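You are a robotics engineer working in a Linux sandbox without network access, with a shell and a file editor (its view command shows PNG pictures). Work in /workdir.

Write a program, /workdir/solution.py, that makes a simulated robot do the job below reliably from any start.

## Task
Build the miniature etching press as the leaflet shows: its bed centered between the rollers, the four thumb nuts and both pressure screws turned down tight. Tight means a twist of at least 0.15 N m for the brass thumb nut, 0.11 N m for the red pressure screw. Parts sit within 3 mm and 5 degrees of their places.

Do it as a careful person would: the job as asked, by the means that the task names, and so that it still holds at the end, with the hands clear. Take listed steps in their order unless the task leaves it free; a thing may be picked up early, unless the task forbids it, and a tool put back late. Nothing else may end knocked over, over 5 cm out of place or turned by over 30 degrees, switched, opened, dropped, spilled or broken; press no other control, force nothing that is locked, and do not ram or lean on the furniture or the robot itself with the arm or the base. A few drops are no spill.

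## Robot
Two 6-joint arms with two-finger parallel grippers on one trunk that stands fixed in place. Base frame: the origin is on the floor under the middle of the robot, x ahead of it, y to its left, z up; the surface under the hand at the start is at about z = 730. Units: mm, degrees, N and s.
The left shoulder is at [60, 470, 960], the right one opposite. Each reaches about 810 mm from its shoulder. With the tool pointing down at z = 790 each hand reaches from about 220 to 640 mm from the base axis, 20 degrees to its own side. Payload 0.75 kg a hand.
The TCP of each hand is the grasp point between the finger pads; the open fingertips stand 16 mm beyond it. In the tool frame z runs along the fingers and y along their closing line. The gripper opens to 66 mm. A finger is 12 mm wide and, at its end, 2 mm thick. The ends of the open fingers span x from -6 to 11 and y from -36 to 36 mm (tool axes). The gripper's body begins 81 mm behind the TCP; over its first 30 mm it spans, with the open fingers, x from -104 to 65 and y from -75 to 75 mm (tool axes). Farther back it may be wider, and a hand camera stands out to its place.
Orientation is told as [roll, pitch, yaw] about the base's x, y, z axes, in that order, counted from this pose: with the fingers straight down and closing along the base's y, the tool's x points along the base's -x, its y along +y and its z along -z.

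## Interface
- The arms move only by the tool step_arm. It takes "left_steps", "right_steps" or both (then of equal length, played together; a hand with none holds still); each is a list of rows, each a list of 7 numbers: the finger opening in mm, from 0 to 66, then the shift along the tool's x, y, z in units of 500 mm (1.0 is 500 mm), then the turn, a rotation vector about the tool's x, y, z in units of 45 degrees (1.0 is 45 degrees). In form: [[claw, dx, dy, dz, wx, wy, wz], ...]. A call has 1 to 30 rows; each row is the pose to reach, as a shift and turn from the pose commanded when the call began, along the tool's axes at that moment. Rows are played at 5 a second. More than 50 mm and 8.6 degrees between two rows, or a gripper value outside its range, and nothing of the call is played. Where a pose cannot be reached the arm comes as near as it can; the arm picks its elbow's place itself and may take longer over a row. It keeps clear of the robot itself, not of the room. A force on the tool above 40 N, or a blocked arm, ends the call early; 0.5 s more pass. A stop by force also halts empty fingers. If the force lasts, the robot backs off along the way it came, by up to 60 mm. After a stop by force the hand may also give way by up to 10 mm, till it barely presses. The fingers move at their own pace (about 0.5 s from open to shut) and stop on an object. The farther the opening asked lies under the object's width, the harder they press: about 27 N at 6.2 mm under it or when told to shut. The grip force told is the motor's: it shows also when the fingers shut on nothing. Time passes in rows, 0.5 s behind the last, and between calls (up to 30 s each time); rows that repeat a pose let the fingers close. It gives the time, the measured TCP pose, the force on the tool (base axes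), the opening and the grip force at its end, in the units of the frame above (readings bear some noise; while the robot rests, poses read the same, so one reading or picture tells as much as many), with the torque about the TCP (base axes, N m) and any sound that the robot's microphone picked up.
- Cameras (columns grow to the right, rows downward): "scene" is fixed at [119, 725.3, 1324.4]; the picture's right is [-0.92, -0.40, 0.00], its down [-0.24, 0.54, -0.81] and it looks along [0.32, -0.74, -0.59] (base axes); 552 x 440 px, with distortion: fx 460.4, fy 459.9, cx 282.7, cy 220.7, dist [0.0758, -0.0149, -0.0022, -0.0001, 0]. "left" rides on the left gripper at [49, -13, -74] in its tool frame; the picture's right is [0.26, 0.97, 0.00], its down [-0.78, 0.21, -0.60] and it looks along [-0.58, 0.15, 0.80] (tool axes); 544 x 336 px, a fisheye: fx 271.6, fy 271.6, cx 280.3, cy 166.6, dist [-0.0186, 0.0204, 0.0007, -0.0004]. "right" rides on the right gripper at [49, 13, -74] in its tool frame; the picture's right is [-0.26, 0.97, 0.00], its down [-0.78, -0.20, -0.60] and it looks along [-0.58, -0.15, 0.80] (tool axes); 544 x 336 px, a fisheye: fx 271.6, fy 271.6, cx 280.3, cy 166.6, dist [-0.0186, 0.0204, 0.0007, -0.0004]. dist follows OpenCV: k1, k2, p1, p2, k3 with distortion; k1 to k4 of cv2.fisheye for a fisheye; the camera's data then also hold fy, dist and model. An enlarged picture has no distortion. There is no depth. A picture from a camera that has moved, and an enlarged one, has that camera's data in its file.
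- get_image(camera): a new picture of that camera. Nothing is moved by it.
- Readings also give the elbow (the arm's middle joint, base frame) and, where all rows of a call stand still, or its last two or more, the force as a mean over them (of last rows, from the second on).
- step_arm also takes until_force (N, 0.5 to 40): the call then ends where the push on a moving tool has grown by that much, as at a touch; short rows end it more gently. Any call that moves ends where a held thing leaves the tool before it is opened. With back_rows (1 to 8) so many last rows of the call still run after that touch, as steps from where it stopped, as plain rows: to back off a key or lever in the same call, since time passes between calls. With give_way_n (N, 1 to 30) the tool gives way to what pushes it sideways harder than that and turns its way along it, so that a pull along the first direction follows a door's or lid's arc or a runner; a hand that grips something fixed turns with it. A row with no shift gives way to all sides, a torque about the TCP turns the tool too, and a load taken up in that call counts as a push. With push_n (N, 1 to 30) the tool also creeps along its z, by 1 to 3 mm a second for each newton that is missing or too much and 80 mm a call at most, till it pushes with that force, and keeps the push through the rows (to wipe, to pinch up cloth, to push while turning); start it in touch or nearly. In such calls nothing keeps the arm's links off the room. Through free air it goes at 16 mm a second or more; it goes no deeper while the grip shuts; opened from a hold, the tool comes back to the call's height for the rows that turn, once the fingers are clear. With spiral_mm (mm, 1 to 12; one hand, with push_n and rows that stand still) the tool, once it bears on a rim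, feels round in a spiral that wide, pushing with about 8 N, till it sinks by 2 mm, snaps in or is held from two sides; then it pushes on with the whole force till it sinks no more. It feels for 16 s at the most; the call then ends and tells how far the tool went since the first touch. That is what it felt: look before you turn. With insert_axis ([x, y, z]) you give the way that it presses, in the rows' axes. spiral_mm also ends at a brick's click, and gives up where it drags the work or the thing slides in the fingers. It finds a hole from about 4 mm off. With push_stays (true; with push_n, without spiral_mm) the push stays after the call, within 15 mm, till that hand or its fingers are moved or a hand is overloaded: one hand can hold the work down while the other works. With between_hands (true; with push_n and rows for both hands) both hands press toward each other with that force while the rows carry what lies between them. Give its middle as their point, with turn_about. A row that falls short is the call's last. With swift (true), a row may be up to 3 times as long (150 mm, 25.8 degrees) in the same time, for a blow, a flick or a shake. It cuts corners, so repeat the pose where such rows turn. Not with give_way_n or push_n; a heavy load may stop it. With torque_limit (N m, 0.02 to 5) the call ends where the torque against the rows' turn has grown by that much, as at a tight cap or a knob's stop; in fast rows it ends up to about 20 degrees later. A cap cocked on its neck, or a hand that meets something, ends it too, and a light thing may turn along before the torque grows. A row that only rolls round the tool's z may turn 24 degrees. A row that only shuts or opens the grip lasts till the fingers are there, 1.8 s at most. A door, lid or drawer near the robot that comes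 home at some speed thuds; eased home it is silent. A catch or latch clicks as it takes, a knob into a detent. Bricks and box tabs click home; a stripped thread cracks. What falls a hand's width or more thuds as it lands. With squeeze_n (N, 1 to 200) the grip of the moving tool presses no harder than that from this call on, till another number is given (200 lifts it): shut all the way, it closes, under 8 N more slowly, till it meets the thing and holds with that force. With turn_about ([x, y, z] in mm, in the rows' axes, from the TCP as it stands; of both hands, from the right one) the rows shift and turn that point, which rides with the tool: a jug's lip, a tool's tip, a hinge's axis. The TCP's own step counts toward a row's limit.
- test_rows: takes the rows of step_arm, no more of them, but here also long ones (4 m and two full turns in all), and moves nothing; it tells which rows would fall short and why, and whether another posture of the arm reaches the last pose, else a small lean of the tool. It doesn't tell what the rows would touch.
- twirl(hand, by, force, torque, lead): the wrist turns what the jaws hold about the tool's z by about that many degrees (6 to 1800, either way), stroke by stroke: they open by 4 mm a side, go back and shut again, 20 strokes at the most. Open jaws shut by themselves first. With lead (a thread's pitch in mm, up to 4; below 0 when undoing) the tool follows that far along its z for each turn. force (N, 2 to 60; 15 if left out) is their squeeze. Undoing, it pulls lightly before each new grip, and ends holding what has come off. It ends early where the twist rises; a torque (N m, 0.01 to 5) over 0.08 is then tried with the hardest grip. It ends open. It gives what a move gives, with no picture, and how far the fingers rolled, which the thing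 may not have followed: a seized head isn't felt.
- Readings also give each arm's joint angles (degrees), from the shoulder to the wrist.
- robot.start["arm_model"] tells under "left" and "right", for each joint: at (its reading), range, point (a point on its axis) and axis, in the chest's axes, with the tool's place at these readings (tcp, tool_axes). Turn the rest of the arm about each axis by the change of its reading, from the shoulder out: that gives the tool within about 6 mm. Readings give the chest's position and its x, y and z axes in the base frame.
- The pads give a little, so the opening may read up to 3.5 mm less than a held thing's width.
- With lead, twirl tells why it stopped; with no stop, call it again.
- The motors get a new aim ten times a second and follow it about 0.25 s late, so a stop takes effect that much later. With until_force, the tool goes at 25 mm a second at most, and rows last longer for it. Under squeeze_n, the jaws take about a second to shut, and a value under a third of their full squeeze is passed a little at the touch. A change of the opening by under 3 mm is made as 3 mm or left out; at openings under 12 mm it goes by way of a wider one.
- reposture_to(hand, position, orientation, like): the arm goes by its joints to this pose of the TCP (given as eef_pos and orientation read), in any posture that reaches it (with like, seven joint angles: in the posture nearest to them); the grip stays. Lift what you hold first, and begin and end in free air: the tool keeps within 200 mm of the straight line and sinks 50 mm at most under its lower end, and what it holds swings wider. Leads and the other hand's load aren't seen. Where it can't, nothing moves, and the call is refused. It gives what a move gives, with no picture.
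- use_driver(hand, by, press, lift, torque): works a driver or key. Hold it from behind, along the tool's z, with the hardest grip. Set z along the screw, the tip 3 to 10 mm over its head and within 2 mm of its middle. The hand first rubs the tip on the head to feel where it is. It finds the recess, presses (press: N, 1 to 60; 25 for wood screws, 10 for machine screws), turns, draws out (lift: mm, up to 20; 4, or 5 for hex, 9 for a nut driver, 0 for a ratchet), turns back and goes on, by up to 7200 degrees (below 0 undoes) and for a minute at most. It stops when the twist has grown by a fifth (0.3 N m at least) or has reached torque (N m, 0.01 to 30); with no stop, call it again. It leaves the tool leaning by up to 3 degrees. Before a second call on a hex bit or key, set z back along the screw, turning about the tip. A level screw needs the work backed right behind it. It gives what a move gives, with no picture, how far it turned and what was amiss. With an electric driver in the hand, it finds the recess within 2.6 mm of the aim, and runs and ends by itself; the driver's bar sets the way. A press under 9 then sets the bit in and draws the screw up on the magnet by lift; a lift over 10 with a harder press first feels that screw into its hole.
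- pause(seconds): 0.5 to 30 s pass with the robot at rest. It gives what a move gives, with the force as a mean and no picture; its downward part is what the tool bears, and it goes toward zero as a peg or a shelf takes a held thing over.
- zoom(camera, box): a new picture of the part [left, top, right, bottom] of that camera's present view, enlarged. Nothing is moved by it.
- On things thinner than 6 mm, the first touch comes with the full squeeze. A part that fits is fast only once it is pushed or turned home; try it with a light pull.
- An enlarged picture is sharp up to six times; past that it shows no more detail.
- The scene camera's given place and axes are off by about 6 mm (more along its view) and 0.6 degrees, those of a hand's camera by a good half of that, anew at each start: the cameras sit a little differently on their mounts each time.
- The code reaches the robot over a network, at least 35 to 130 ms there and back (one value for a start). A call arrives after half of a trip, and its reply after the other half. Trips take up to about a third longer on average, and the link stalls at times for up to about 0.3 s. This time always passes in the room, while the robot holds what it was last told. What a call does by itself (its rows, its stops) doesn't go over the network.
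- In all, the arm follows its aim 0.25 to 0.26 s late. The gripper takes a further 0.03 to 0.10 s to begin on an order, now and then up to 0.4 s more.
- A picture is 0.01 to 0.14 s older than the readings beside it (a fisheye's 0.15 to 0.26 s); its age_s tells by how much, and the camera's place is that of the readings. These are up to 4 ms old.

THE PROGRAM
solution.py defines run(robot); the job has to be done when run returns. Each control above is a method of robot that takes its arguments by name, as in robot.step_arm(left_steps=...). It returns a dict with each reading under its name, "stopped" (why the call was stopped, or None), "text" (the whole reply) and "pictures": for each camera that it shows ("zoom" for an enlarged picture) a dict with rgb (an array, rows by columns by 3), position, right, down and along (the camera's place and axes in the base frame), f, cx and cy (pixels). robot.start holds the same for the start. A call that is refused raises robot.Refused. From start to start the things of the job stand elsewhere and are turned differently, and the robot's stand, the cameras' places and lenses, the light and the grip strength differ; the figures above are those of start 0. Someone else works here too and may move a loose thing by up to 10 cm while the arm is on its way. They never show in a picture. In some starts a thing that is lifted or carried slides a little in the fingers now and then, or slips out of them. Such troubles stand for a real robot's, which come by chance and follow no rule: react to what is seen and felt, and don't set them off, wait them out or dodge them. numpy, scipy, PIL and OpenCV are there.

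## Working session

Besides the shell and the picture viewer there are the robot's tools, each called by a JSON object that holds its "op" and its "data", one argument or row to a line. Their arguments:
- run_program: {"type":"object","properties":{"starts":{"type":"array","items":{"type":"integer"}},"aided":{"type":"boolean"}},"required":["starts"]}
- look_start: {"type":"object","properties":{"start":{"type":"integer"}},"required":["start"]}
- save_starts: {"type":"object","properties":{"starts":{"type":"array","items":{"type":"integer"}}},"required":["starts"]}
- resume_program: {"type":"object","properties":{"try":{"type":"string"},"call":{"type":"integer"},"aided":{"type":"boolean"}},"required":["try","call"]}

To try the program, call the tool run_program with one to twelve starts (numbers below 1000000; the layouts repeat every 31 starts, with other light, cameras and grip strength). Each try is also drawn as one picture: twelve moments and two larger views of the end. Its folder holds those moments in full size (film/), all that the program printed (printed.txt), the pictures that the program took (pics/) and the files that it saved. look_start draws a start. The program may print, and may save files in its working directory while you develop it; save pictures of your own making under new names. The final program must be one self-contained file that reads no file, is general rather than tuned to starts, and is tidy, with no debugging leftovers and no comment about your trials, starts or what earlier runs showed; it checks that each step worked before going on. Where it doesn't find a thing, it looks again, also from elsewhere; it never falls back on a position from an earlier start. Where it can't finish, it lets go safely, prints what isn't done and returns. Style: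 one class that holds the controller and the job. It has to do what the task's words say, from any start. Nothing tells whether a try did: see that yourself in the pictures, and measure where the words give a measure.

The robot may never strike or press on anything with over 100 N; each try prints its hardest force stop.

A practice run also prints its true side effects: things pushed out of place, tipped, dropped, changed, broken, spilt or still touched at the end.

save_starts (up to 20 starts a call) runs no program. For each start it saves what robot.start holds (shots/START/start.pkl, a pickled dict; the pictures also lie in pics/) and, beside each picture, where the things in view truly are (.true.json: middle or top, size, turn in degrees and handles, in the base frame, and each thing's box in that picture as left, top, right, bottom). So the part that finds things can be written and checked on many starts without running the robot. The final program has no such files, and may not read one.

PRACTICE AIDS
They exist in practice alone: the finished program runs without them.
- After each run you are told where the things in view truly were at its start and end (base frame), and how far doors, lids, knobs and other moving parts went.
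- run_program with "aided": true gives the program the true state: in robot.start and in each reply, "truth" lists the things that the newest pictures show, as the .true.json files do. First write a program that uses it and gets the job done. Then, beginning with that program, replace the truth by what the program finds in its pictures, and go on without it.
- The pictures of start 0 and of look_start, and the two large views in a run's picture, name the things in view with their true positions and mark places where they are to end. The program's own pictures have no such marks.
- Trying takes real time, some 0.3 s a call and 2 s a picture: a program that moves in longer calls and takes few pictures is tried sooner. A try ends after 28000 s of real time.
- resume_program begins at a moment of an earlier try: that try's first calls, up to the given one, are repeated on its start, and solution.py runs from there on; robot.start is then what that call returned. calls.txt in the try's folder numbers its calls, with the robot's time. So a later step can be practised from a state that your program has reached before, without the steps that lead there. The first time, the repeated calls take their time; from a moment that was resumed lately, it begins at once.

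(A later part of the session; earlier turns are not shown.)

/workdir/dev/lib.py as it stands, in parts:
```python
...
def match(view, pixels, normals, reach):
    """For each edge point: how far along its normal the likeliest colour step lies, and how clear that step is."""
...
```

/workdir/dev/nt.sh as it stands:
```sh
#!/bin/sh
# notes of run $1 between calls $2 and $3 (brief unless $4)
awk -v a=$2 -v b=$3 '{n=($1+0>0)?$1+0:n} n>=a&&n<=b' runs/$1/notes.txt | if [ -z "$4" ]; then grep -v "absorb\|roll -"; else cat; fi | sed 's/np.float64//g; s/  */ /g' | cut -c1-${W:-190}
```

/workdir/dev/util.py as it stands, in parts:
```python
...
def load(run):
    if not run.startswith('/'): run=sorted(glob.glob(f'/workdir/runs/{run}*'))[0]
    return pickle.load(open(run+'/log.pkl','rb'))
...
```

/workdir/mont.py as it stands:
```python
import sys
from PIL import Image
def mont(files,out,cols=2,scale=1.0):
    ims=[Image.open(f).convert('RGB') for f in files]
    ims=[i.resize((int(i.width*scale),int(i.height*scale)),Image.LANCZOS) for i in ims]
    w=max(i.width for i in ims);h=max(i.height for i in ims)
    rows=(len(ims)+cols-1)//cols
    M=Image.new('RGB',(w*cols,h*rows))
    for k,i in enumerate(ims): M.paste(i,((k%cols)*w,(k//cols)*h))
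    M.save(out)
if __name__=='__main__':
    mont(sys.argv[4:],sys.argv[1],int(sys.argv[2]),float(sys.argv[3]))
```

View /workdir/pics/a.png

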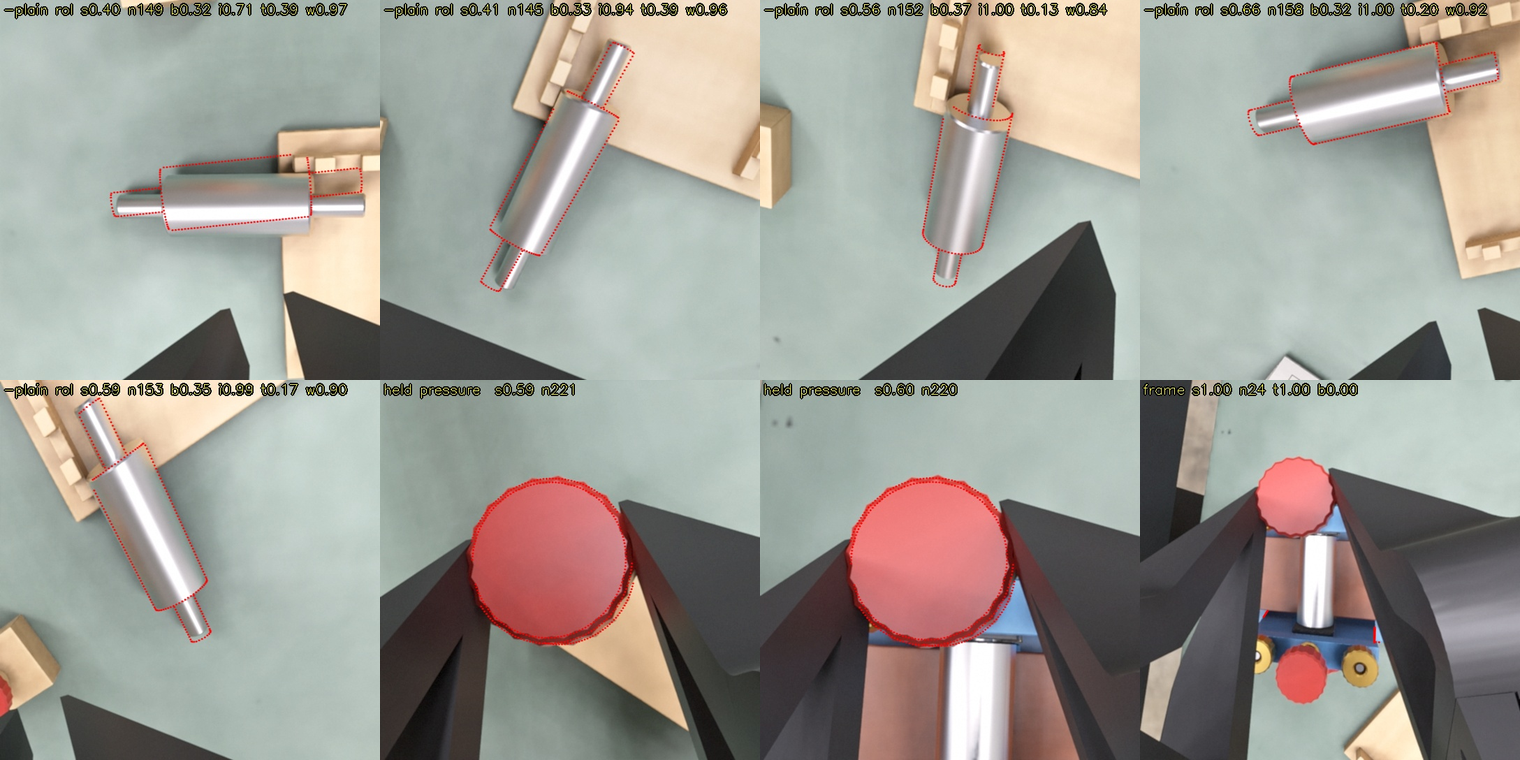

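```bash
cd /workdir; W=150 dev/nt.sh 061_start4 2273 2320 | head -60; W=150 dev/nt.sh 061_start4 2729 2770 | head -50
```

```text
2273 held pressure s0.56 n219 change [-0.07 0.05 0.16 0.17 0.02 -0.07] pos [-8.71 -0.34 25.42] w 24.5
2274 see frame s0.82 n30 t0.83 b0.00 [ 0.07 -2.99 0.25 -0.09 0.11 1.48]
2274 see frame s0.88 n50 t0.62 b0.00 [-0.93 -5.47 4.78 -1.71 0.44 12.97]
2275 hop err [0.6 1.8 0.81] [-0.24 -0.14 -0.24] droop [ 0.16 0.63 -0.17 -0.45 0.52 0.37]
2276 held pressure s0.58 n219 change [ 0.22 -0.13 0.22 -0.25 -1.1 0.11] pos [-8.4 -0.21 25.4 ] w 24.5
2277 NOT SEEN frame s0.95 n16 t1.00 b0.00 [ 1.1 3.39 0.04 0.35 -0.28 -2.2 ]
2279 sink 9.7 short 3.0 moved [ 0.44 0.91 -6.72] F [-0.9, -1.1, 8.0]
2280 rise 7 [-0.49 -0.46 6.37]
2281 hop err [-0.35 -0.76 -0.4 ] [-0.25 0.13 0.09] droop [ 0.16 0.5 0.12 -0.28 0.26 0.21]
2283 sink 6.6 short 3.1 moved [ 0.31 1.71 -3.57] F [-0.1, 0.1, 7.3]
2284 rise 7 [-0.02 -0.72 7.05]
2285 hop err [-0.09 -0.09 -0.38] [-0.01 -0.26 0.02] droop [ 0.2 0.52 0.08 -0.48 0.27 0.4 ]
2286 held pressure s0.59 n219 change [-0.22 -0.03 -0.03 -0.16 0.59 0.06] pos [-8.6 -0.18 25.28] w 24.5
2287 NOT SEEN frame s0.41 n34 t0.71 b0.18 [ 4.12 10.27 -1.39 0.09 0.15 1.18]
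2289 sink 6.5 short 3.0 moved [ 0.89 1.69 -3.54] F [0.7, 0.2, 7.5]
2290 rise 7 [-0.48 -0.96 6.09]
2291 hop err [-0.29 0.31 -0.34] [ 0.02 0.1 -0.08] droop [ 0.21 0.54 0.1 -0.39 0.24 0.29]
2293 sink 6.7 short 3.1 moved [ 0.42 0.67 -3.61] F [0.0, -0.5, 6.4]
2294 rise 7 [-0.28 -0.55 6.37]
2295 hop err [-0.17 0.12 0.28] [-0.05 0.1 0. ] droop [ 0.21 0.51 0.14 -0.31 0.2 0.23]
2297 sink 7.3 short 2.9 moved [ 1.06 1.68 -4.43] F [1.2, 0.0, 7.8]
2298 rise 7 [ 0.1 -0.37 6.57]
2299 hop err [-0.45 0.02 -0.22] [ 0.14 -0.09 0. ] droop [ 0.23 0.54 0.1 -0.38 0.28 0.3 ]
2300 held pressure s0.58 n219 change [-0.34 0.07 0.11 0.06 0.92 -0.02] pos [-8.79 -0.25 24.98] w 24.5
2301 NOT SEEN frame s0.44 n32 t0.75 b0.16 [ 4.53 10.46 0.25 -0.14 0.01 0.98]
2303 sink 6.9 short 3.0 moved [ 0.6 1.49 -3.92] F [-0.6, -0.9, 6.7]
2304 rise 7 [-0.65 -0.58 6.47]
2305 hop err [-0.05 0.38 0.4 ] [-0.07 -0.15 0.04] droop [ 0.27 0.53 0.03 -0.53 0.28 0.49]
2307 sink 7.4 short 2.9 moved [ 1.08 1.38 -4.52] F [0.2, 0.2, 6.9]
2308 rise 7 [ 0.08 -0.66 6.66]
2309 hop err [-0.46 -0.06 0.15] [ 0.11 -0.07 -0.04] droop [ 0.29 0.53 0.01 -0.59 0.34 0.54]
2311 sink 7.1 short 3.0 moved [ 0.97 1.37 -4.14] F [-0.9, -2.1, 8.2]
2312 rise 7 [-0.38 -0.4 6.48]
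2313 hop err [ 1.13 0.06 -0.1 ] [ 0.11 0.02 -0.03] droop [ 0.22 0.62 -0.16 -0.61 0.49 0.52]
2314 held pressure s0.56 n224 change [-0.1 0.02 -0.09 0.13 0.42 -0.05] pos [-8.93 -0.27 24.99] w 24.5
2315 NOT SEEN frame s0.85 n13 t1.00 b0.00 [ 1.2 2.01 2.3 0.03 -0.29 -1.58]
2315 see frame s0.86 n27 t0.85 b0.00 [ 7.21 -4.03 1.78 -0.09 0.94 3.94]
2317 sink 6.8 short 3.0 moved [ 0.38 1.17 -3.8 ] F [1.4, -0.9, 8.1]
2318 rise 7 [-0.2 -0.34 6.45]
2319 hop err [-0.85 -0.36 -0.05] [ 0.01 0.08 -0.03] droop [ 0.24 0.56 -0.01 -0.5 0.43 0.41]
2729 see frame s0.87 n34 t0.85 b0.00 [-2.29 0.38 -1.1 0.91 0.09 1.22]
2729 see frame s0.87 n34 t0.85 b0.00 [-2.32 -0.03 -1.1 0.9 0.17 11.22]
2729 !!!! FAILED RuntimeError("the frame can't be seen") t 3597.6 ['screw_on', 'insert', 'insert']
2732 ==== MARK withdraw t 3602.3
2733 rise 15 [-0.71 -0.21 13.64]
2733 -- aside pressure screw
2733 -- insert right pressure screw [-26. 0. 28.] t 3604.0
2737 held pressure s0.58 n234 change [ 0.21 0.1 -0.29 0.24 -0.42 -0.08] pos [-9.69 -1.11 23.72] w 24.5
2738 see screw block s0.88 n34 t0.91 b0.03 [-0.52 0.91 -0.02 -0. 0. 1.03]
2739 hop err [-1.33 1.58 -1.92] [ 0.13 -0.25 0.13] droop [ 0.25 0.35 0.88 0.03 -0.1 0.3 ]
2740 held pressure s0.58 n235 change [-0.2 0.08 0.13 0.28 0.46 -0.13] pos [-9.74 -1.19 23.49] w 24.5
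2741 see screw block s1.00 n28 t1.00 b0.00 [-0. -0.28 0. 0. -0. -0.23]
2742 hop err [ 0.57 -0.35 -0.81] [0.09 0.07 0.04] droop [ 0.24 0.47 0.74 -0.02 -0.04 0.29]
2743 sink 6.2 short 0.1 moved [-0.35 0.14 -6.14] F [-8.1, -1.9, 1.9]
2744 sink 11.1 short 7.7 moved [-0.13 -0.24 -3.32] F [-9.4, -2.8, 11.5]
2745 rise 13 [ 3.2 -0.43 14.57]
2746 hop err [ 0.19 -0.07 -0.8 ] [ 0.06 -0.01 -0.05] droop [ 0.24 0.53 0.71 -0.05 -0.07 0.26]
2747 held pressure s0.58 n235 change [-0.08 -0.02 0.14 -0.01 0.03 0. ] pos [-9.7 -1.16 23.34] w 24.5
2748 see screw block s1.00 n28 t1.00 b0.00 [ 0. -0.02 0. 0. 0. 0.09]
2750 sink 6.3 short -0.2 moved [ 0.26 0.15 -6.52] F [-5.9, -0.5, 3.1]
2751 sink 10.8 short 7.9 moved [-0.53 -0.33 -2.92] F [-9.5, -2.5, 13.8]
2752 rise 13 [ 3.32 -0.26 14.35]
2753 hop err [-0.05 -0.22 0.4 ] [-0.18 0.14 0.12] droop [0.2 0.55 0.66 0.01 0.03 0.31]
2754 sink 7.4 short 0.2 moved [ 0.25 -0.15 -7.23] F [-6.5, -0.9, 1.8]
2755 sink 11.2 short 7.7 moved [-0.26 -0.03 -3.44] F [-10.5, -2.1, 13.7]
2756 rise 13 [ 3.96 -0.31 14.68]
2757 hop err [ 0.43 -0.01 0.36] [-0.05 -0.34 -0.11] droop [ 0.18 0.44 0.77 0.03 -0.13 0.25]
2758 sink 7.3 short 0.4 moved [-0.26 -0.27 -6.95] F [-7.2, -1.0, 2.7]
2759 sink 11.4 short 7.9 moved [-0.05 -0.13 -3.43] F [-10.0, -2.3, 14.3]
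2760 rise 13 [ 3.52 -0.41 14.18]
2761 hop err [-0.29 -0.21 0.25] [ 0.16 0.04 -0.05] droop [ 0.21 0.41 0.81 -0.04 -0.13 0.22]
2762 held pressure s0.57 n235 change [ 0.04 0.01 0.07 0.07 -0.18 -0.02] pos [-9.62 -1.16 23.32] w 24.5
2763 see screw block s1.00 n27 t1.00 b0.00 [-0. 0.07 -0. -0. 0. 0.08]
2764 sink 7.3 short -0.0 moved [-0.27 -0.38 -7.36] F [-8.6, -2.1, 3.3]
2765 sink 11.0 short 7.7 moved [ 0.45 0.3 -3.32] F [-9.8, -2.4, 14.2]
2766 rise 13 [ 2.35 -0.3 14.23]
2767 hop err [-0.45 -0.33 -0.63] [-0.07 0.13 0.06] droop [ 0.19 0.44 0.85 -0.02 -0.13 0.24]
2768 sink 6.4 short 0.3 moved [-0.48 0.24 -6.06] F [-9.7, -2.5, 2.7]
2769 sink 11.3 short 7.8 moved [ 0.36 -0.32 -3.52] F [-6.9, -1.4, 12.2]
2770 rise 13 [ 3.95 0.01 14.68]
```

```bash
cd /workdir; W=170 dev/nt.sh 061_start7 311 400 | grep -v "hop err\|rise" | head -60
```

```text
311 held bed s0.98 n193 change [-1.02 -0.52 -0.09 0.15 -0.42 0.51] pos [-48.89 0.52 24.03] w 57.4
311 #### DROP bed 56.16562258039789
314 ==== MARK dropped t 396.2
314 !!!! FAILED RuntimeError('slip') t 396.2 ['lay', 'fetch', 'take']
321 id +bed s0.98 n95 b0.00 i1.00 t1.00 w0.74 [507.26 172.36 734. ]
321 -- take left bed [507.26 172.36 734. ] cost 0.5 tilt 10 t 403.1
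324 see bed s0.99 n143 t0.99 b0.00 [-1.53 -1.34 -2.39 0.03 -1. 0.21]
327 NOT SEEN bed s0.06 n203 t0.31 b0.45 [ 0.24 -0.8 0.3 -0.01 -0.09 -0.79]
327 !!!! FAILED RuntimeError('the bed is not where it was') t 410.8 ['lay', 'fetch', 'take', 'take', 'take', 'grip', 'close_in']
333 see frame s0.90 n669 t0.86 b0.00 [ 2.12 -0.79 -0.3 0.03 -0.77 7.99]
337 id +bed s0.87 n130 b0.20 i1.00 t0.76 w0.92 [563.23 149.74 734. ]
337 -- take left bed [563.23 149.74 734. ] cost 0.5 tilt 10 t 421.9
340 see bed s0.99 n145 t0.99 b0.00 [ 6.28 1.78 -3.65 -0.32 1.55 0.2 ]
343 see bed s0.99 n203 t1.00 b0.00 [ 1.62 0.4 -0.1 -0.57 0.77 0.09]
345 see bed s0.99 n203 t1.00 b0.00 [-0.53 1.07 -0.63 -0.45 0.74 -0.48]
347 see bed s0.99 n203 t0.99 b0.00 [ 0.37 -0.15 0.51 -0.45 0.62 -0.01]
348 sink 8.6 short 0.1 moved [-0.04 -0.65 -8.52] F [-8.6, 6.0, 3.4]
351 held bed s0.98 n191 change [-0.84 0.03 -0.03 0.3 -0.6 -0.04] pos [-49.62 -0.03 24.62] w 57.4
351 -- insert left bed [ 0. 0. 47.2] t 441.9
355 held bed s0.96 n193 change [ 0.14 0.04 0.05 0. -0.08 -0.04] pos [-49.5 -0.07 24.55] w 57.4
356 see frame s0.82 n144 t0.69 b0.00 [ 4.16 -0.39 1.06 0.02 -0.68 0.15]
356 !!!! FAILED RuntimeError('the bed has turned in the fingers') t 446.1 ['lay', 'insert', 'insert']
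358 -- aside bed
361 held bed s0.99 n191 change [-0.15 -0.04 -0.2 0.35 -0.04 -0.03] pos [-49.61 -0.03 24.77] w 57.4
365 sink 7.7 short 1.6 moved [ 2.32 0.19 -6.2 ] F [-7.8, 0.8, 9.7]
369 let go bed [ 0.2 -0.5 0.2] [0.1 1.3 0.1] [-0.2 -0.5 -0.2] [ 0.6 0.4 38.9]
370 see bed s0.99 n199 t1.00 b0.00 [ 1.18 1.07 0.02 0.72 -0.88 0.24]
370 put at [520. 480. 734.]
370 -- take left bed [518.64 480.7 734. ] cost 0.5 tilt 10 t 465.2
374 see bed s1.00 n143 t0.99 b0.00 [-0.28 1.15 -0.79 0.82 -0.87 -0.04]
377 see bed s0.99 n203 t1.00 b0.00 [-0.54 -1.6 0.01 0.79 -0.44 0.12]
379 see bed s0.99 n203 t1.00 b0.00 [ 0.16 0.05 -0.27 0.79 -0.45 -0.02]
381 sink 7.9 short -0.6 moved [ 0.32 -0.06 -8.45] F [-5.0, -0.2, 3.9]
384 held bed s0.99 n192 change [-0.8 0.25 -0.2 1.07 -0.24 -0.36] pos [-49.1 -0.25 24.12] w 57.4
384 -- insert left bed [ 0. 0. 47.2] t 482.0
388 held bed s0.97 n192 change [ 0.11 0.08 0.1 -0.49 -0.05 0.03] pos [-49.01 -0.33 24.01] w 57.4
389 see frame s0.85 n130 t0.73 b0.00 [ 1.48 -1.57 1.54 -0.04 -0.33 0.05]
392 held bed s0.93 n192 change [-0.04 -0.03 0.21 0.19 -0.18 0.03] pos [-49.09 -0.29 23.81] w 57.4
393 see frame s0.82 n239 t0.76 b0.00 [ 2.37 -0.19 -1.05 -0.21 -0.12 0.04]
398 held bed s0.94 n192 change [-0.04 0.26 -1.73 0.03 -1.61 -0.17] pos [-48.81 -0.57 25.51] w 57.4
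399 see frame s0.83 n263 t0.77 b0.00 [ 0.81 0.27 -0.38 0.01 -0.15 0.05]
399 !!!! FAILED RuntimeError('the bed has turned in the fingers') t 506.5 ['lay', 'insert', 'insert']
```

```bash
cd /workdir; cat > dev/tr.py <<'E'
# truth by call: tr.py RUN word a b
import sys,pickle,glob
L=pickle.load(open(glob.glob('/workdir/runs/%s'%sys.argv[1])[0]+'/log.pkl','rb')); last={}
for e in L:
    if int(sys.argv[3])<=e[0]<=int(sys.argv[4]):
        tr=e[3].get('truth') or []; tr=sum(tr.values(),[]) if isinstance(tr,dict) else tr
        o=sorted({(t['name'][-12:],*t['centre'],t['yaw'],t.get('tilt',0)) for t in tr if any(w in t['name'] for w in sys.argv[2].split(','))})
        if o and o!=last: print(e[0],e[1],*o); last=o
E
python3 dev/tr.py 061_start4 screw 2736 2765 | cut -c1-220; python3 dev/tr.py 061_start4 screw,frame 2270 2290 | cut -c1-250;  cd runs/061_start4; python3 ../../mont.py ../../pics/a.png 4 .7 v2738.jpg v2741.jpg v2748.jpg v2274.jpg
```

```text
2736 step_arm ('essure screw', 317.0, -43.0, 831.0, -40.0, 0) ('essure screw', 429.0, -352.0, 819.0, -177.0, 3) ('screw block', 446.0, -326.0, 741.0, -118.0, 0)
2739 step_arm ('essure screw', 317.0, -43.0, 831.0, -40.0, 0) ('essure screw', 428.0, -352.0, 782.0, -177.0, 3) ('screw block', 446.0, -326.0, 741.0, -118.0, 0)
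2740 zoom ('essure screw', 317.0, -43.0, 831.0, -40.0, 0) ('essure screw', 427.0, -352.0, 782.0, -177.0, 3) ('screw block', 446.0, -326.0, 741.0, -118.0, 0)
2742 step_arm ('essure screw', 317.0, -43.0, 831.0, -40.0, 0) ('essure screw', 429.0, -354.0, 783.0, -177.0, 3) ('screw block', 446.0, -326.0, 741.0, -118.0, 0)
2743 step_arm ('essure screw', 317.0, -43.0, 831.0, -40.0, 0) ('essure screw', 429.0, -354.0, 777.0, -177.0, 3) ('screw block', 446.0, -326.0, 741.0, -118.0, 0)
2744 step_arm ('essure screw', 317.0, -43.0, 831.0, -40.0, 0) ('essure screw', 429.0, -354.0, 774.0, -177.0, 3) ('screw block', 446.0, -326.0, 741.0, -118.0, 0)
2745 step_arm ('essure screw', 317.0, -43.0, 831.0, -40.0, 0) ('essure screw', 432.0, -353.0, 788.0, -177.0, 3) ('screw block', 446.0, -326.0, 741.0, -118.0, 0)
2746 step_arm ('essure screw', 317.0, -43.0, 831.0, -40.0, 0) ('essure screw', 429.0, -353.0, 783.0, -177.0, 3) ('screw block', 446.0, -326.0, 741.0, -118.0, 0)
2749 step_arm ('essure screw', 317.0, -43.0, 831.0, -40.0, 0) ('essure screw', 430.0, -353.0, 778.0, -177.0, 3) ('screw block', 446.0, -326.0, 741.0, -118.0, 0)
2750 step_arm ('essure screw', 317.0, -43.0, 831.0, -40.0, 0) ('essure screw', 429.0, -353.0, 777.0, -177.0, 3) ('screw block', 446.0, -326.0, 741.0, -118.0, 0)
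2751 step_arm ('essure screw', 317.0, -43.0, 831.0, -40.0, 0) ('essure screw', 429.0, -354.0, 774.0, -177.0, 3) ('screw block', 446.0, -326.0, 741.0, -118.0, 0)
2752 step_arm ('essure screw', 317.0, -43.0, 831.0, -40.0, 0) ('essure screw', 432.0, -353.0, 788.0, -177.0, 3) ('screw block', 446.0, -326.0, 741.0, -118.0, 0)
2753 step_arm ('essure screw', 317.0, -43.0, 831.0, -40.0, 0) ('essure screw', 428.0, -354.0, 784.0, -177.0, 4) ('screw block', 446.0, -326.0, 741.0, -118.0, 0)
2754 step_arm ('essure screw', 317.0, -43.0, 831.0, -40.0, 0) ('essure screw', 429.0, -354.0, 777.0, -177.0, 4) ('screw block', 446.0, -326.0, 741.0, -118.0, 0)
2755 step_arm ('essure screw', 317.0, -43.0, 831.0, -40.0, 0) ('essure screw', 428.0, -354.0, 774.0, -177.0, 4) ('screw block', 446.0, -326.0, 741.0, -118.0, 0)
2756 step_arm ('essure screw', 317.0, -43.0, 831.0, -40.0, 0) ('essure screw', 432.0, -353.0, 788.0, -177.0, 3) ('screw block', 446.0, -326.0, 741.0, -118.0, 0)
2757 step_arm ('essure screw', 317.0, -43.0, 831.0, -40.0, 0) ('essure screw', 429.0, -354.0, 784.0, -177.0, 3) ('screw block', 446.0, -326.0, 741.0, -118.0, 0)
2758 step_arm ('essure screw', 317.0, -43.0, 831.0, -40.0, 0) ('essure screw', 429.0, -354.0, 777.0, -177.0, 4) ('screw block', 446.0, -326.0, 741.0, -118.0, 0)
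2759 step_arm ('essure screw', 317.0, -43.0, 831.0, -40.0, 0) ('essure screw', 429.0, -354.0, 774.0, -177.0, 4) ('screw block', 446.0, -326.0, 741.0, -118.0, 0)
2760 step_arm ('essure screw', 317.0, -43.0, 831.0, -40.0, 0) ('essure screw', 432.0, -353.0, 788.0, -177.0, 3) ('screw block', 446.0, -326.0, 741.0, -118.0, 0)
2761 step_arm ('essure screw', 317.0, -43.0, 831.0, -40.0, 0) ('essure screw', 428.0, -354.0, 784.0, -177.0, 4) ('screw block', 446.0, -326.0, 741.0, -118.0, 0)
2764 step_arm ('essure screw', 317.0, -43.0, 831.0, -40.0, 0) ('essure screw', 428.0, -354.0, 777.0, -177.0, 4) ('screw block', 446.0, -326.0, 741.0, -118.0, 0)
2765 step_arm ('essure screw', 317.0, -43.0, 831.0, -40.0, 0) ('essure screw', 428.0, -354.0, 774.0, -177.0, 5) ('screw block', 446.0, -326.0, 741.0, -118.0, 0)
2270 step_arm ('essure screw', 317.0, -43.0, 831.0, -40.0, 0) ('essure screw', 431.0, -349.0, 920.0, 179.0, 1) ('screw block', 445.0, -326.0, 741.0, -118.0, 0)
2271 reposture_to (' press frame', 313.0, -1.0, 782.0, -85.0, 0) ('essure screw', 311.0, 43.0, 917.0, 92.0, 2) ('essure screw', 317.0, -43.0, 831.0, -40.0, 0)
2272 step_arm (' press frame', 313.0, -1.0, 782.0, -85.0, 0) ('essure screw', 311.0, 44.0, 888.0, 92.0, 1) ('essure screw', 317.0, -43.0, 831.0, -40.0, 0)
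2275 step_arm (' press frame', 313.0, -1.0, 782.0, -85.0, 0) ('essure screw', 307.0, 43.0, 853.0, 93.0, 2) ('essure screw', 317.0, -43.0, 831.0, -40.0, 0)
2278 step_arm (' press frame', 313.0, -1.0, 782.0, -85.0, 0) ('essure screw', 307.0, 44.0, 847.0, 93.0, 2) ('essure screw', 317.0, -43.0, 831.0, -40.0, 0)
2279 step_arm (' press frame', 313.0, -1.0, 782.0, -85.0, 0) ('essure screw', 307.0, 45.0, 847.0, 93.0, 1) ('essure screw', 317.0, -43.0, 831.0, -40.0, 0)
2280 step_arm (' press frame', 313.0, -1.0, 782.0, -85.0, 0) ('essure screw', 307.0, 44.0, 853.0, 94.0, 1) ('essure screw', 317.0, -43.0, 831.0, -40.0, 0)
2281 step_arm (' press frame', 313.0, -1.0, 782.0, -85.0, 0) ('essure screw', 307.0, 43.0, 851.0, 93.0, 3) ('essure screw', 317.0, -43.0, 831.0, -40.0, 0)
2282 step_arm (' press frame', 313.0, -1.0, 782.0, -85.0, 0) ('essure screw', 307.0, 44.0, 847.0, 93.0, 3) ('essure screw', 317.0, -43.0, 831.0, -40.0, 0)
2283 step_arm (' press frame', 313.0, -1.0, 782.0, -85.0, 0) ('essure screw', 307.0, 45.0, 847.0, 93.0, 3) ('essure screw', 317.0, -43.0, 831.0, -40.0, 0)
2284 step_arm (' press frame', 313.0, -1.0, 782.0, -85.0, 0) ('essure screw', 307.0, 44.0, 854.0, 93.0, 3) ('essure screw', 317.0, -43.0, 831.0, -40.0, 0)
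2285 step_arm (' press frame', 313.0, -1.0, 782.0, -85.0, 0) ('essure screw', 307.0, 43.0, 851.0, 93.0, 4) ('essure screw', 317.0, -43.0, 831.0, -40.0, 0)
2288 step_arm (' press frame', 313.0, -1.0, 782.0, -85.0, 0) ('essure screw', 307.0, 44.0, 847.0, 93.0, 3) ('essure screw', 317.0, -43.0, 831.0, -40.0, 0)
2289 step_arm (' press frame', 313.0, -1.0, 782.0, -85.0, 0) ('essure screw', 308.0, 45.0, 847.0, 93.0, 3) ('essure screw', 317.0, -43.0, 831.0, -40.0, 0)
2290 step_arm (' press frame', 313.0, -1.0, 782.0, -85.0, 0) ('essure screw', 308.0, 44.0, 853.0, 93.0, 3) ('essure screw', 317.0, -43.0, 831.0, -40.0, 0)
```

View /workdir/pics/a.png

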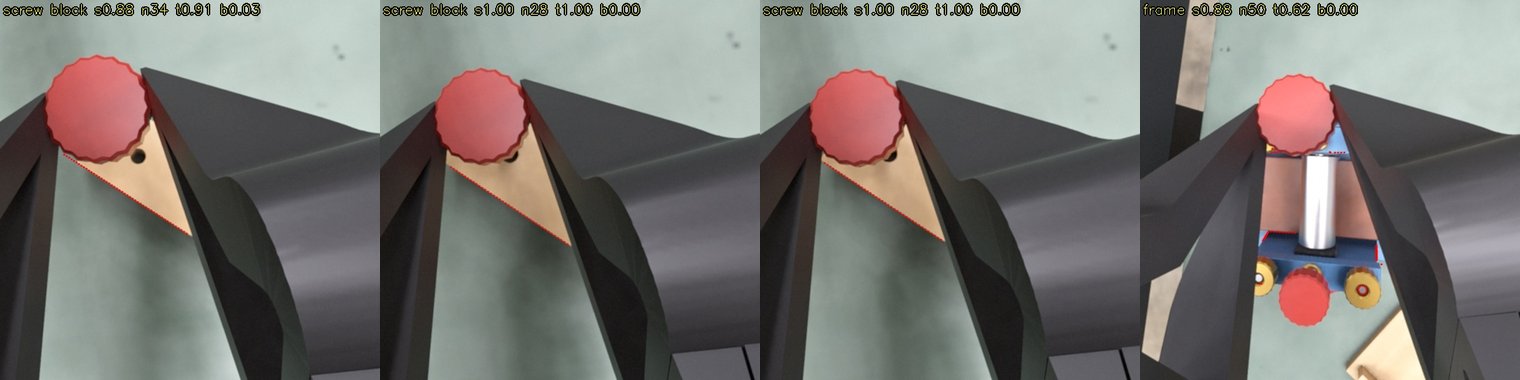

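```bash
cd /workdir; W=170 dev/nt.sh 061_start61 544 690 | grep -v "hop err\|rise\|NOT SEEN plain\|see frame" | head -60;  W=170 dev/nt.sh 061_start61 1200 2030 | grep  "\-\- \|!!!!\|put at\|id +\|####\|LIES\|NOT SEEN" | head -70
```

```text
544 held plain rol s0.95 n139 change [ 0.07 1.72 -0.49 -0.25 -0.01 0.08] pos [-0.06 -0.07 12.26] w 25.4
544 #### DROP plain roller 53.61784825805006
547 ==== MARK dropped t 704.4
547 !!!! FAILED RuntimeError('slip') t 704.4 ['lay', 'fetch', 'take']
557 see roller rest s0.71 n437 t0.95 b0.04 [-5.08 5.82 4.33 3.22 1.19 -0.79]
559 see pressure screw s0.66 n164 t0.65 b0.02 [12.91 -2.72 -0.3 0.25 0.7 0.36]
560 see plain roller s0.67 n33 t0.18 b0.00 [ 7.29 -12.22 6.01 -0. -0.03 166.62]
560 -- take right plain roller [615.74 -87.55 763.01] cost 3.2 tilt 31 t 714.9
564 see roller rest s0.57 n317 t0.77 b0.14 [ 2.24 -5.39 -2.53 -1.23 -0.32 -0.61]
567 see roller rest s0.64 n185 t0.78 b0.17 [-0.11 0.78 0.19 -1.08 0.86 0.13]
569 see roller rest s0.60 n170 t0.74 b0.18 [ 0.26 0.1 0.51 -0.71 0.62 -0.14]
571 see roller rest s0.64 n183 t0.77 b0.18 [-0.12 0.02 0.32 -0.33 0.77 0.03]
573 see roller rest s0.63 n179 t0.76 b0.17 [-0.45 -0.55 -1.89 -0.21 0.76 -0.08]
577 sink 18.1 short 2.9 moved [ 2.71 1.5 -15.21] F [-5.2, -2.7, 5.5]
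577 !!!! FAILED RuntimeError('the fingers met something') t 745.5 ['lay', 'fetch', 'take', 'take', 'take', 'grip', 'close_in']
594 see roller rest s0.66 n503 t0.85 b0.08 [-3.51 4.14 5.18 1.65 1.12 0.77]
596 see pressure screw s0.66 n155 t0.55 b0.00 [-1.68 -2.57 0.44 -1.37 -0.45 -0.16]
597 see plain roller s0.70 n75 t0.53 b0.00 [ 8.39 -1.41 6.61 0.1 0.02 15.66]
597 see plain roller s0.89 n57 t0.60 b0.00 [ 4.7 -2.24 -3.46 -0.43 -0.06 11.7 ]
597 see plain roller s0.91 n59 t0.63 b0.00 [-10.89 -2.39 -5.17 -0.62 -0.08 11.51]
601 see roller rest s0.62 n449 t0.90 b0.02 [-0.98 0.35 -4.13 2.75 -1.63 -0.45]
605 see roller rest s0.63 n377 t0.87 b0.06 [ 1.33 -2.66 1.88 -0.01 -0.73 0.15]
608 see roller rest s0.65 n336 t0.87 b0.09 [ 1.01 0.61 -1.04 -1.01 1.63 -0.35]
610 see roller rest s0.74 n223 t0.95 b0.03 [ 2.24 1.72 -0.16 4.45 -4.33 0.41]
612 see roller rest s0.65 n344 t0.87 b0.08 [-1.94 -1.59 0.01 -1.24 1.52 -0.44]
614 see roller rest s0.74 n225 t0.94 b0.05 [ 1.85 1.85 0.65 4.23 -2.7 0.38]
616 see roller rest s0.75 n225 t0.95 b0.03 [-0.75 -0.12 -0.34 3.17 -1.86 -0.24]
618 sink 18.4 short -2.4 moved [ 0.82 0.19 -20.81] F [-3.4, -1.5, 2.8]
624 let go roller rest [-0.7 0. 0.5] [-0.9 -0.2 -0.5] [-0.4 -0.1 -0.1] [ 0.1 0.3 40.2]
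624 !!!! FAILED RuntimeError('the plain roller is out of reach') t 815.9 ['lay', 'fetch', 'relay']
631 id +roller re s0.64 n513 b0.00 i0.99 t0.88 w0.77 [ 560.52 -100.64 730. ]
632 id -screw blo s0.32 n74 b0.54 i0.71 t0.08 w0.37 [659.39 -45.21 730. ]
633 id -pressure s0.56 n36 b0.22 i0.62 t0.53 w0.63 [ 487.88 -314.37 737.5 ]
637 see roller rest s0.67 n481 t0.96 b0.00 [1.3 1.58 0.7 0.6 0.75 0.25]
638 NOT SEEN thumb nut s0.17 n184 t0.55 b0.45 [-8.86 -5.41 -8.67 0.2 -0.04 0.62]
639 see plain roller s0.79 n53 t0.58 b0.02 [18.56 1.34 7.58 0.63 0.06 11.45]
639 see plain roller s0.86 n39 t0.59 b0.03 [ 5.45 0.21 2.27 -0.44 -0.04 11.51]
639 see plain roller s0.83 n40 t0.60 b0.02 [-7.16 -0.71 -3.58 -0.36 -0.03 11.92]
639 -- take right plain roller [601.4 -97.44 759.27] cost 2.0 tilt 30 t 833.0
643 see roller rest s0.63 n297 t0.79 b0.10 [ 3.18 -4.57 0.07 0.23 0.12 0.23]
645 id -pressure s0.47 n58 b0.00 i0.90 t0.02 w0.52 [ 500.66 -107.93 758. ]
647 see roller rest s0.67 n183 t0.71 b0.16 [ 1.55 1.13 1.27 -2.8 2.5 -0.92]
649 see roller rest s0.70 n174 t0.70 b0.16 [ 0.24 0.26 -0.15 -2.39 2.44 -0.15]
651 see roller rest s0.67 n164 t0.70 b0.16 [-0.33 -0.25 0.34 -1.45 1.5 -0.08]
653 see roller rest s0.68 n174 t0.74 b0.12 [ 0.82 -0.05 -4.08 0.52 0.41 -0.15]
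653 JUMP right roller rest score 0.68 chi 16.1 inn [-0.75 0.08 -4.08 0.52 0.41 -0.15] [ 1.28 0.16 -0.29 -1.66 0.33 -1.31] 
655 see roller rest s0.67 n168 t0.69 b0.15 [ 0.4 -0.03 0.57 -2.16 0.11 -0.16]
657 sink 20.0 short -1.1 moved [ -0.15 -0.58 -21.03] F [-9.4, -5.6, 3.2]
660 held plain rol s0.91 n142 change [-0.09 -3.62 -1.6 6.79 0.05 -0.61] pos [-0.3 -0.09 12.96] w 25.4
660 -- insert right plain roller [ 0. 0. 64.2] t 868.6
664 held plain rol s0.90 n142 change [-0. 0.17 0.2 0.26 -0. -0.06] pos [-0.16 -0.09 12.74] w 25.4
668 held plain rol s0.92 n142 change [ 0.08 0.16 0.27 -0.04 0.01 0.1 ] pos [-0.03 -0. 12.45] w 25.4
674 held plain rol s0.90 n140 change [ 0.02 -0. 0.04 -0.53 -0. 0.02] pos [-0.04 0.01 12.41] w 25.4
676 sink 4.4 short 0.1 moved [ 0.08 0.3 -4.32] F [0.3, 2.2, 2.0]
676 inserted [-0.56 -0.03 1.07 0.7 0.12 -0.08]
680 let go plain roller [0. 0. 0.] [-0.1 -0.1 0. ] [1. 1.5 0. ] [-0.4 -0.6 41.1]
682 see_seated True s0.84 plain roller [-3.02 -0.62 62.97] tilt 1.0
687 see_seated True s0.88 plain roller [-3.35 -0.09 65.07] tilt 0.3
687 seated -2 plain roller [-3.35 -0.09 0.87] 0.3 TRUE [-3.1 -0.6 63. ]
687 !!!! FAILED RuntimeError("the plain roller isn't down in its place") t 902.8 ['lay', 'confirm']
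1220 -- take right thumb nut [494.45 -26.17 737. ] cost 2.3 tilt 20 t 1667.4
1226 NOT SEEN pressure screw s0.21 n220 t0.00 b0.54 [-0.43 4.51 1.52 6.53 0.65 0.37]
1231 !!!! FAILED RuntimeError('the thumb nut is not where it was') t 1683.2 ['screw_on', 'fetch', 'relay', 'take', 'take', 'take', 'grip', 'close_in']
1238 id +thumb nut s0.84 n305 b0.00 i0.99 t1.00 w1.00 [492.81 -29.16 737. ]
1238 -- take right thumb nut [492.81 -29.16 737. ] cost 4.7 tilt 20 t 1692.7
1242 !!!! FAILED RuntimeError('the thumb nut is not where it was') t 1699.7 ['screw_on', 'fetch', 'take', 'take', 'take', 'grip', 'close_in']
1256 id +thumb nut s0.84 n305 b0.00 i0.98 t1.00 w1.00 [493.84 -30.06 737. ]
1256 -- take right thumb nut [493.84 -30.06 737. ] cost 4.9 tilt 20 t 1717.5
1273 -- insert right thumb nut [-30. -42. 99.1] t 1744.8
1372 -- take right pressure screw [498.99 -59.98 758. ] cost 2.7 tilt 10 t 1907.6
1376 NOT SEEN pressure screw s0.26 n154 t0.08 b0.02 [ 10.13 -11.86 -2.71 6.84 -1.25 0.14]
1376 !!!! FAILED RuntimeError('the pressure screw is not where it was') t 1911.6 ['screw_on', 'fetch', 'take', 'take', 'take', 'grip', 'close_in']
1485 -- take right pressure screw [ 500.76 -289.16 737.5 ] cost 7.6 tilt 26 t 2014.1
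1502 #### DROP pressure screw 56.18909101689996
1505 !!!! FAILED RuntimeError('slip') t 2044.9 ['screw_on', 'fetch', 'relay', 'take']
1524 id +pressure s0.76 n209 b0.07 i0.98 t0.75 w1.00 [ 387.26 -323.62 737.5 ]
1622 -- take right pressure screw [ 387.26 -323.62 737.5 ] cost 5.7 tilt 43 t 2156.2
1635 -- aside pressure screw
1635 -- insert right pressure screw [-26. 0. 28.] t 2175.3
1654 put at [ 490.4 -155.62 758. ]
1654 -- take right pressure screw [ 491.85 -160.93 758. ] cost 0.0 tilt 0 t 2200.9
1667 -- insert right pressure screw [ 0. -42. 101.] t 2218.7
1668 !!!! FAILED RuntimeError('stopped in row 3 (right hand): the held thing left the tool; the commanded pose is now the measured one') t 2221.1 ['screw_on', 'insert', '
1678 id +pressure s0.84 n176 b0.05 i0.99 t0.77 w0.99 [ 615.33 -273.82 752. ]
1709 id +pressure s0.76 n137 b0.00 i0.89 t0.82 w0.71 [ 500.36 -101.04 737.5 ]
1712 -- take right pressure screw [ 615.33 -273.82 752. ] cost 63.2 tilt 50 t 2261.1
1725 -- aside pressure screw
1737 put at [ 460. -260. 746.5]
1741 NOT SEEN pressure screw s0.82 n27 t0.22 b0.00 [-3.19 0.22 0.17 -0.17 -1.33 -0.4 ]
1741 !!!! FAILED RuntimeError('the pressure screw is out of reach') t 2304.0 ['screw_on', 'fetch', 'relay']
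1758 id +roller re s0.77 n170 b0.00 i0.98 t1.00 w0.89 [573.88 -89.46 730. ]
1773 id +pressure s0.70 n195 b0.10 i0.93 t0.68 w0.97 [ 458.98 -253.62 737.5 ]
1774 id +pressure s0.73 n192 b0.01 i0.89 t0.66 w0.99 [ 501.51 -104.84 737.5 ]
1778 id +screw blo s0.98 n180 b0.00 i0.97 t1.00 w0.99 [ 486.31 -138.82 730. ]
1778 -- take right pressure screw [ 458.98 -253.62 737.5 ] cost 7.8 tilt 26 t 2336.0
1791 -- aside pressure screw
1791 -- insert right pressure screw [-26. 0. 28.] t 2356.7
1814 put at [ 492.88 -163.98 758. ]
1814 -- take right pressure screw [ 493.1 -161.74 758. ] cost 0.0 tilt 0 t 2389.8
1829 -- insert right pressure screw [ 0. -42. 101.] t 2412.2
1899 !!!! FAILED RuntimeError('the pressure screw is out of reach') t 2535.8 ['screw_on', 'fetch', 'relay']
1901 -- take right pressure screw [497.83 -99.12 737.5 ] cost 50.4 tilt 23 t 2539.9
1913 -- aside pressure screw
1925 put at [ 460. -260. 737.5]
1925 -- take right pressure screw [ 457. -256.1 737.5] cost 7.8 tilt 26 t 2576.4
1939 -- aside pressure screw
1939 -- insert right pressure screw [-26. 0. 28.] t 2596.9
1963 put at [ 486.44 -159.11 758. ]
1963 -- take right pressure screw [ 494.46 -159.52 758. ] cost 0.5 tilt 0 t 2634.3
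1976 -- insert right pressure screw [ 0. 42. 101.] t 2653.1grep: warning: stray \ before -
```

```bash
cd /workdir; python3 - <<'E'
import glob,re,collections,numpy as np
N=collections.defaultdict(list); F=collections.defaultdict(list)
for f in sorted(glob.glob('runs/0[456]*/notes.txt')):
    cur=None
    for l in open(f):
        m=re.match(r'(\d+) -- insert \w+ (.*?) \[',l)
        if m: cur=m.group(2); fails=0; n0=m.group(1)
        elif 'inserted' in l or 'FAILED' in l:
            if cur: F[cur].append((fails,f.split('/')[1],n0))
            cur=None
        elif cur:
            if ' rise ' in l: fails+=1
            m=re.match(r'(\d+) (see|NOT SEEN) (frame|screw block) s([\d.]+) n(\d+)',l)
            if m: N[cur,m.group(3)].append((int(m.group(5)),f.split('/')[1].replace('_start',':'),m.group(1)))
for k,v in N.items():
    v=[x for x in v if x[1]!='061:4']; print(k,len(v),np.percentile([x[0] for x in v],[0,1,5,50]),sorted(v)[:4])
for k,v in F.items(): print(k,sorted(collections.Counter(x[0] for x in v).items()),[x for x in v if x[0]>3 and '061_start4' not in x[1]])
E
```

```text
('upper bearing', 'frame') 415 [107.  126.  143.7 214. ] [(107, '042:41', '816'), (110, '045:110', '595'), (119, '045:74', '548'), (123, '052:49', '499')]
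('bridge', 'frame') 359 [ 21.    25.74  45.9  120.  ] [(21, '052:49', '575'), (23, '042:41', '887'), (23, '042:41', '887'), (24, '042:41', '909')]
('lower bearing', 'frame') 425 [195.   204.48 230.   332.  ] [(195, '059:85', '486'), (199, '045:110', '315'), (202, '052:49', '299'), (203, '042:35', '260')]
('handwheel roller', 'frame') 190 [236.   238.89 255.9  376.5 ] [(236, '059:61', '320'), (238, '061:61', '408'), (239, '045:68', '313'), (245, '044:72', '333')]
('bed', 'frame') 195 [ 50.    52.82  64.7  174.  ] [(50, '044:79', '395'), (50, '045:110', '391'), (53, '042:35', '346'), (55, '052:53', '417')]
('plain roller', 'frame') 197 [110.   136.68 149.8  232.  ] [(110, '061:61', '665'), (129, '044:71', '472'), (137, '052:174', '371'), (140, '052:164', '391')]
('thumb nut', 'frame') 781 [ 51.  57. 142. 211.] [(51, '056:24', '705'), (53, '056:59', '619'), (54, '056:55', '1043'), (54, '056:55', '1046')]
('pressure screw', 'frame') 369 [ 53.   73.  130.6 204. ] [(53, '052:53', '1011'), (70, '059:90', '927'), (72, '056:59', '995'), (73, '056:24', '1127')]
('pressure screw', 'screw block') 73 [ 36.    40.32  48.6  127.  ] [(36, '051:128', '777'), (42, '051:128', '780'), (44, '051:128', '801'), (45, '051:128', '787')]
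upper bearing [(0, 114), (1, 32), (2, 8), (3, 4), (4, 1), (5, 1), (7, 1)] [(7, '044_start77', '539'), (5, '045_start78', '473'), (4, '059_start85', '695')]
bridge [(0, 151), (1, 6), (2, 1), (4, 1)] [(4, '044_start73', '671')]
lower bearing [(0, 106), (1, 35), (2, 11), (3, 5), (4, 2), (5, 3), (6, 1)] [(4, '042_start34', '232'), (4, '044_start67', '300'), (6, '044_start76', '345'), (5, '045_start65', '197'), (5, '046_start93', '275'), (5, '052_start51', '213')]
handwheel roller [(0, 74), (1, 9)] []
bed [(0, 86), (1, 3)] []
plain roller [(0, 69), (1, 12), (2, 5)] []
thumb nut [(0, 298), (1, 12), (2, 3), (3, 4), (4, 1), (6, 1), (7, 1)] [(4, '042_start42', '950'), (7, '042_start42', '990'), (6, '042_start42', '1033')]
pressure screw [(0, 160), (1, 18), (2, 5), (3, 1), (4, 1), (6, 1), (10, 1), (13, 2), (14, 1), (18, 2)] [(10, '042_start44', '1115'), (6, '051_start128', '772'), (4, '052_start155', '928')]
```

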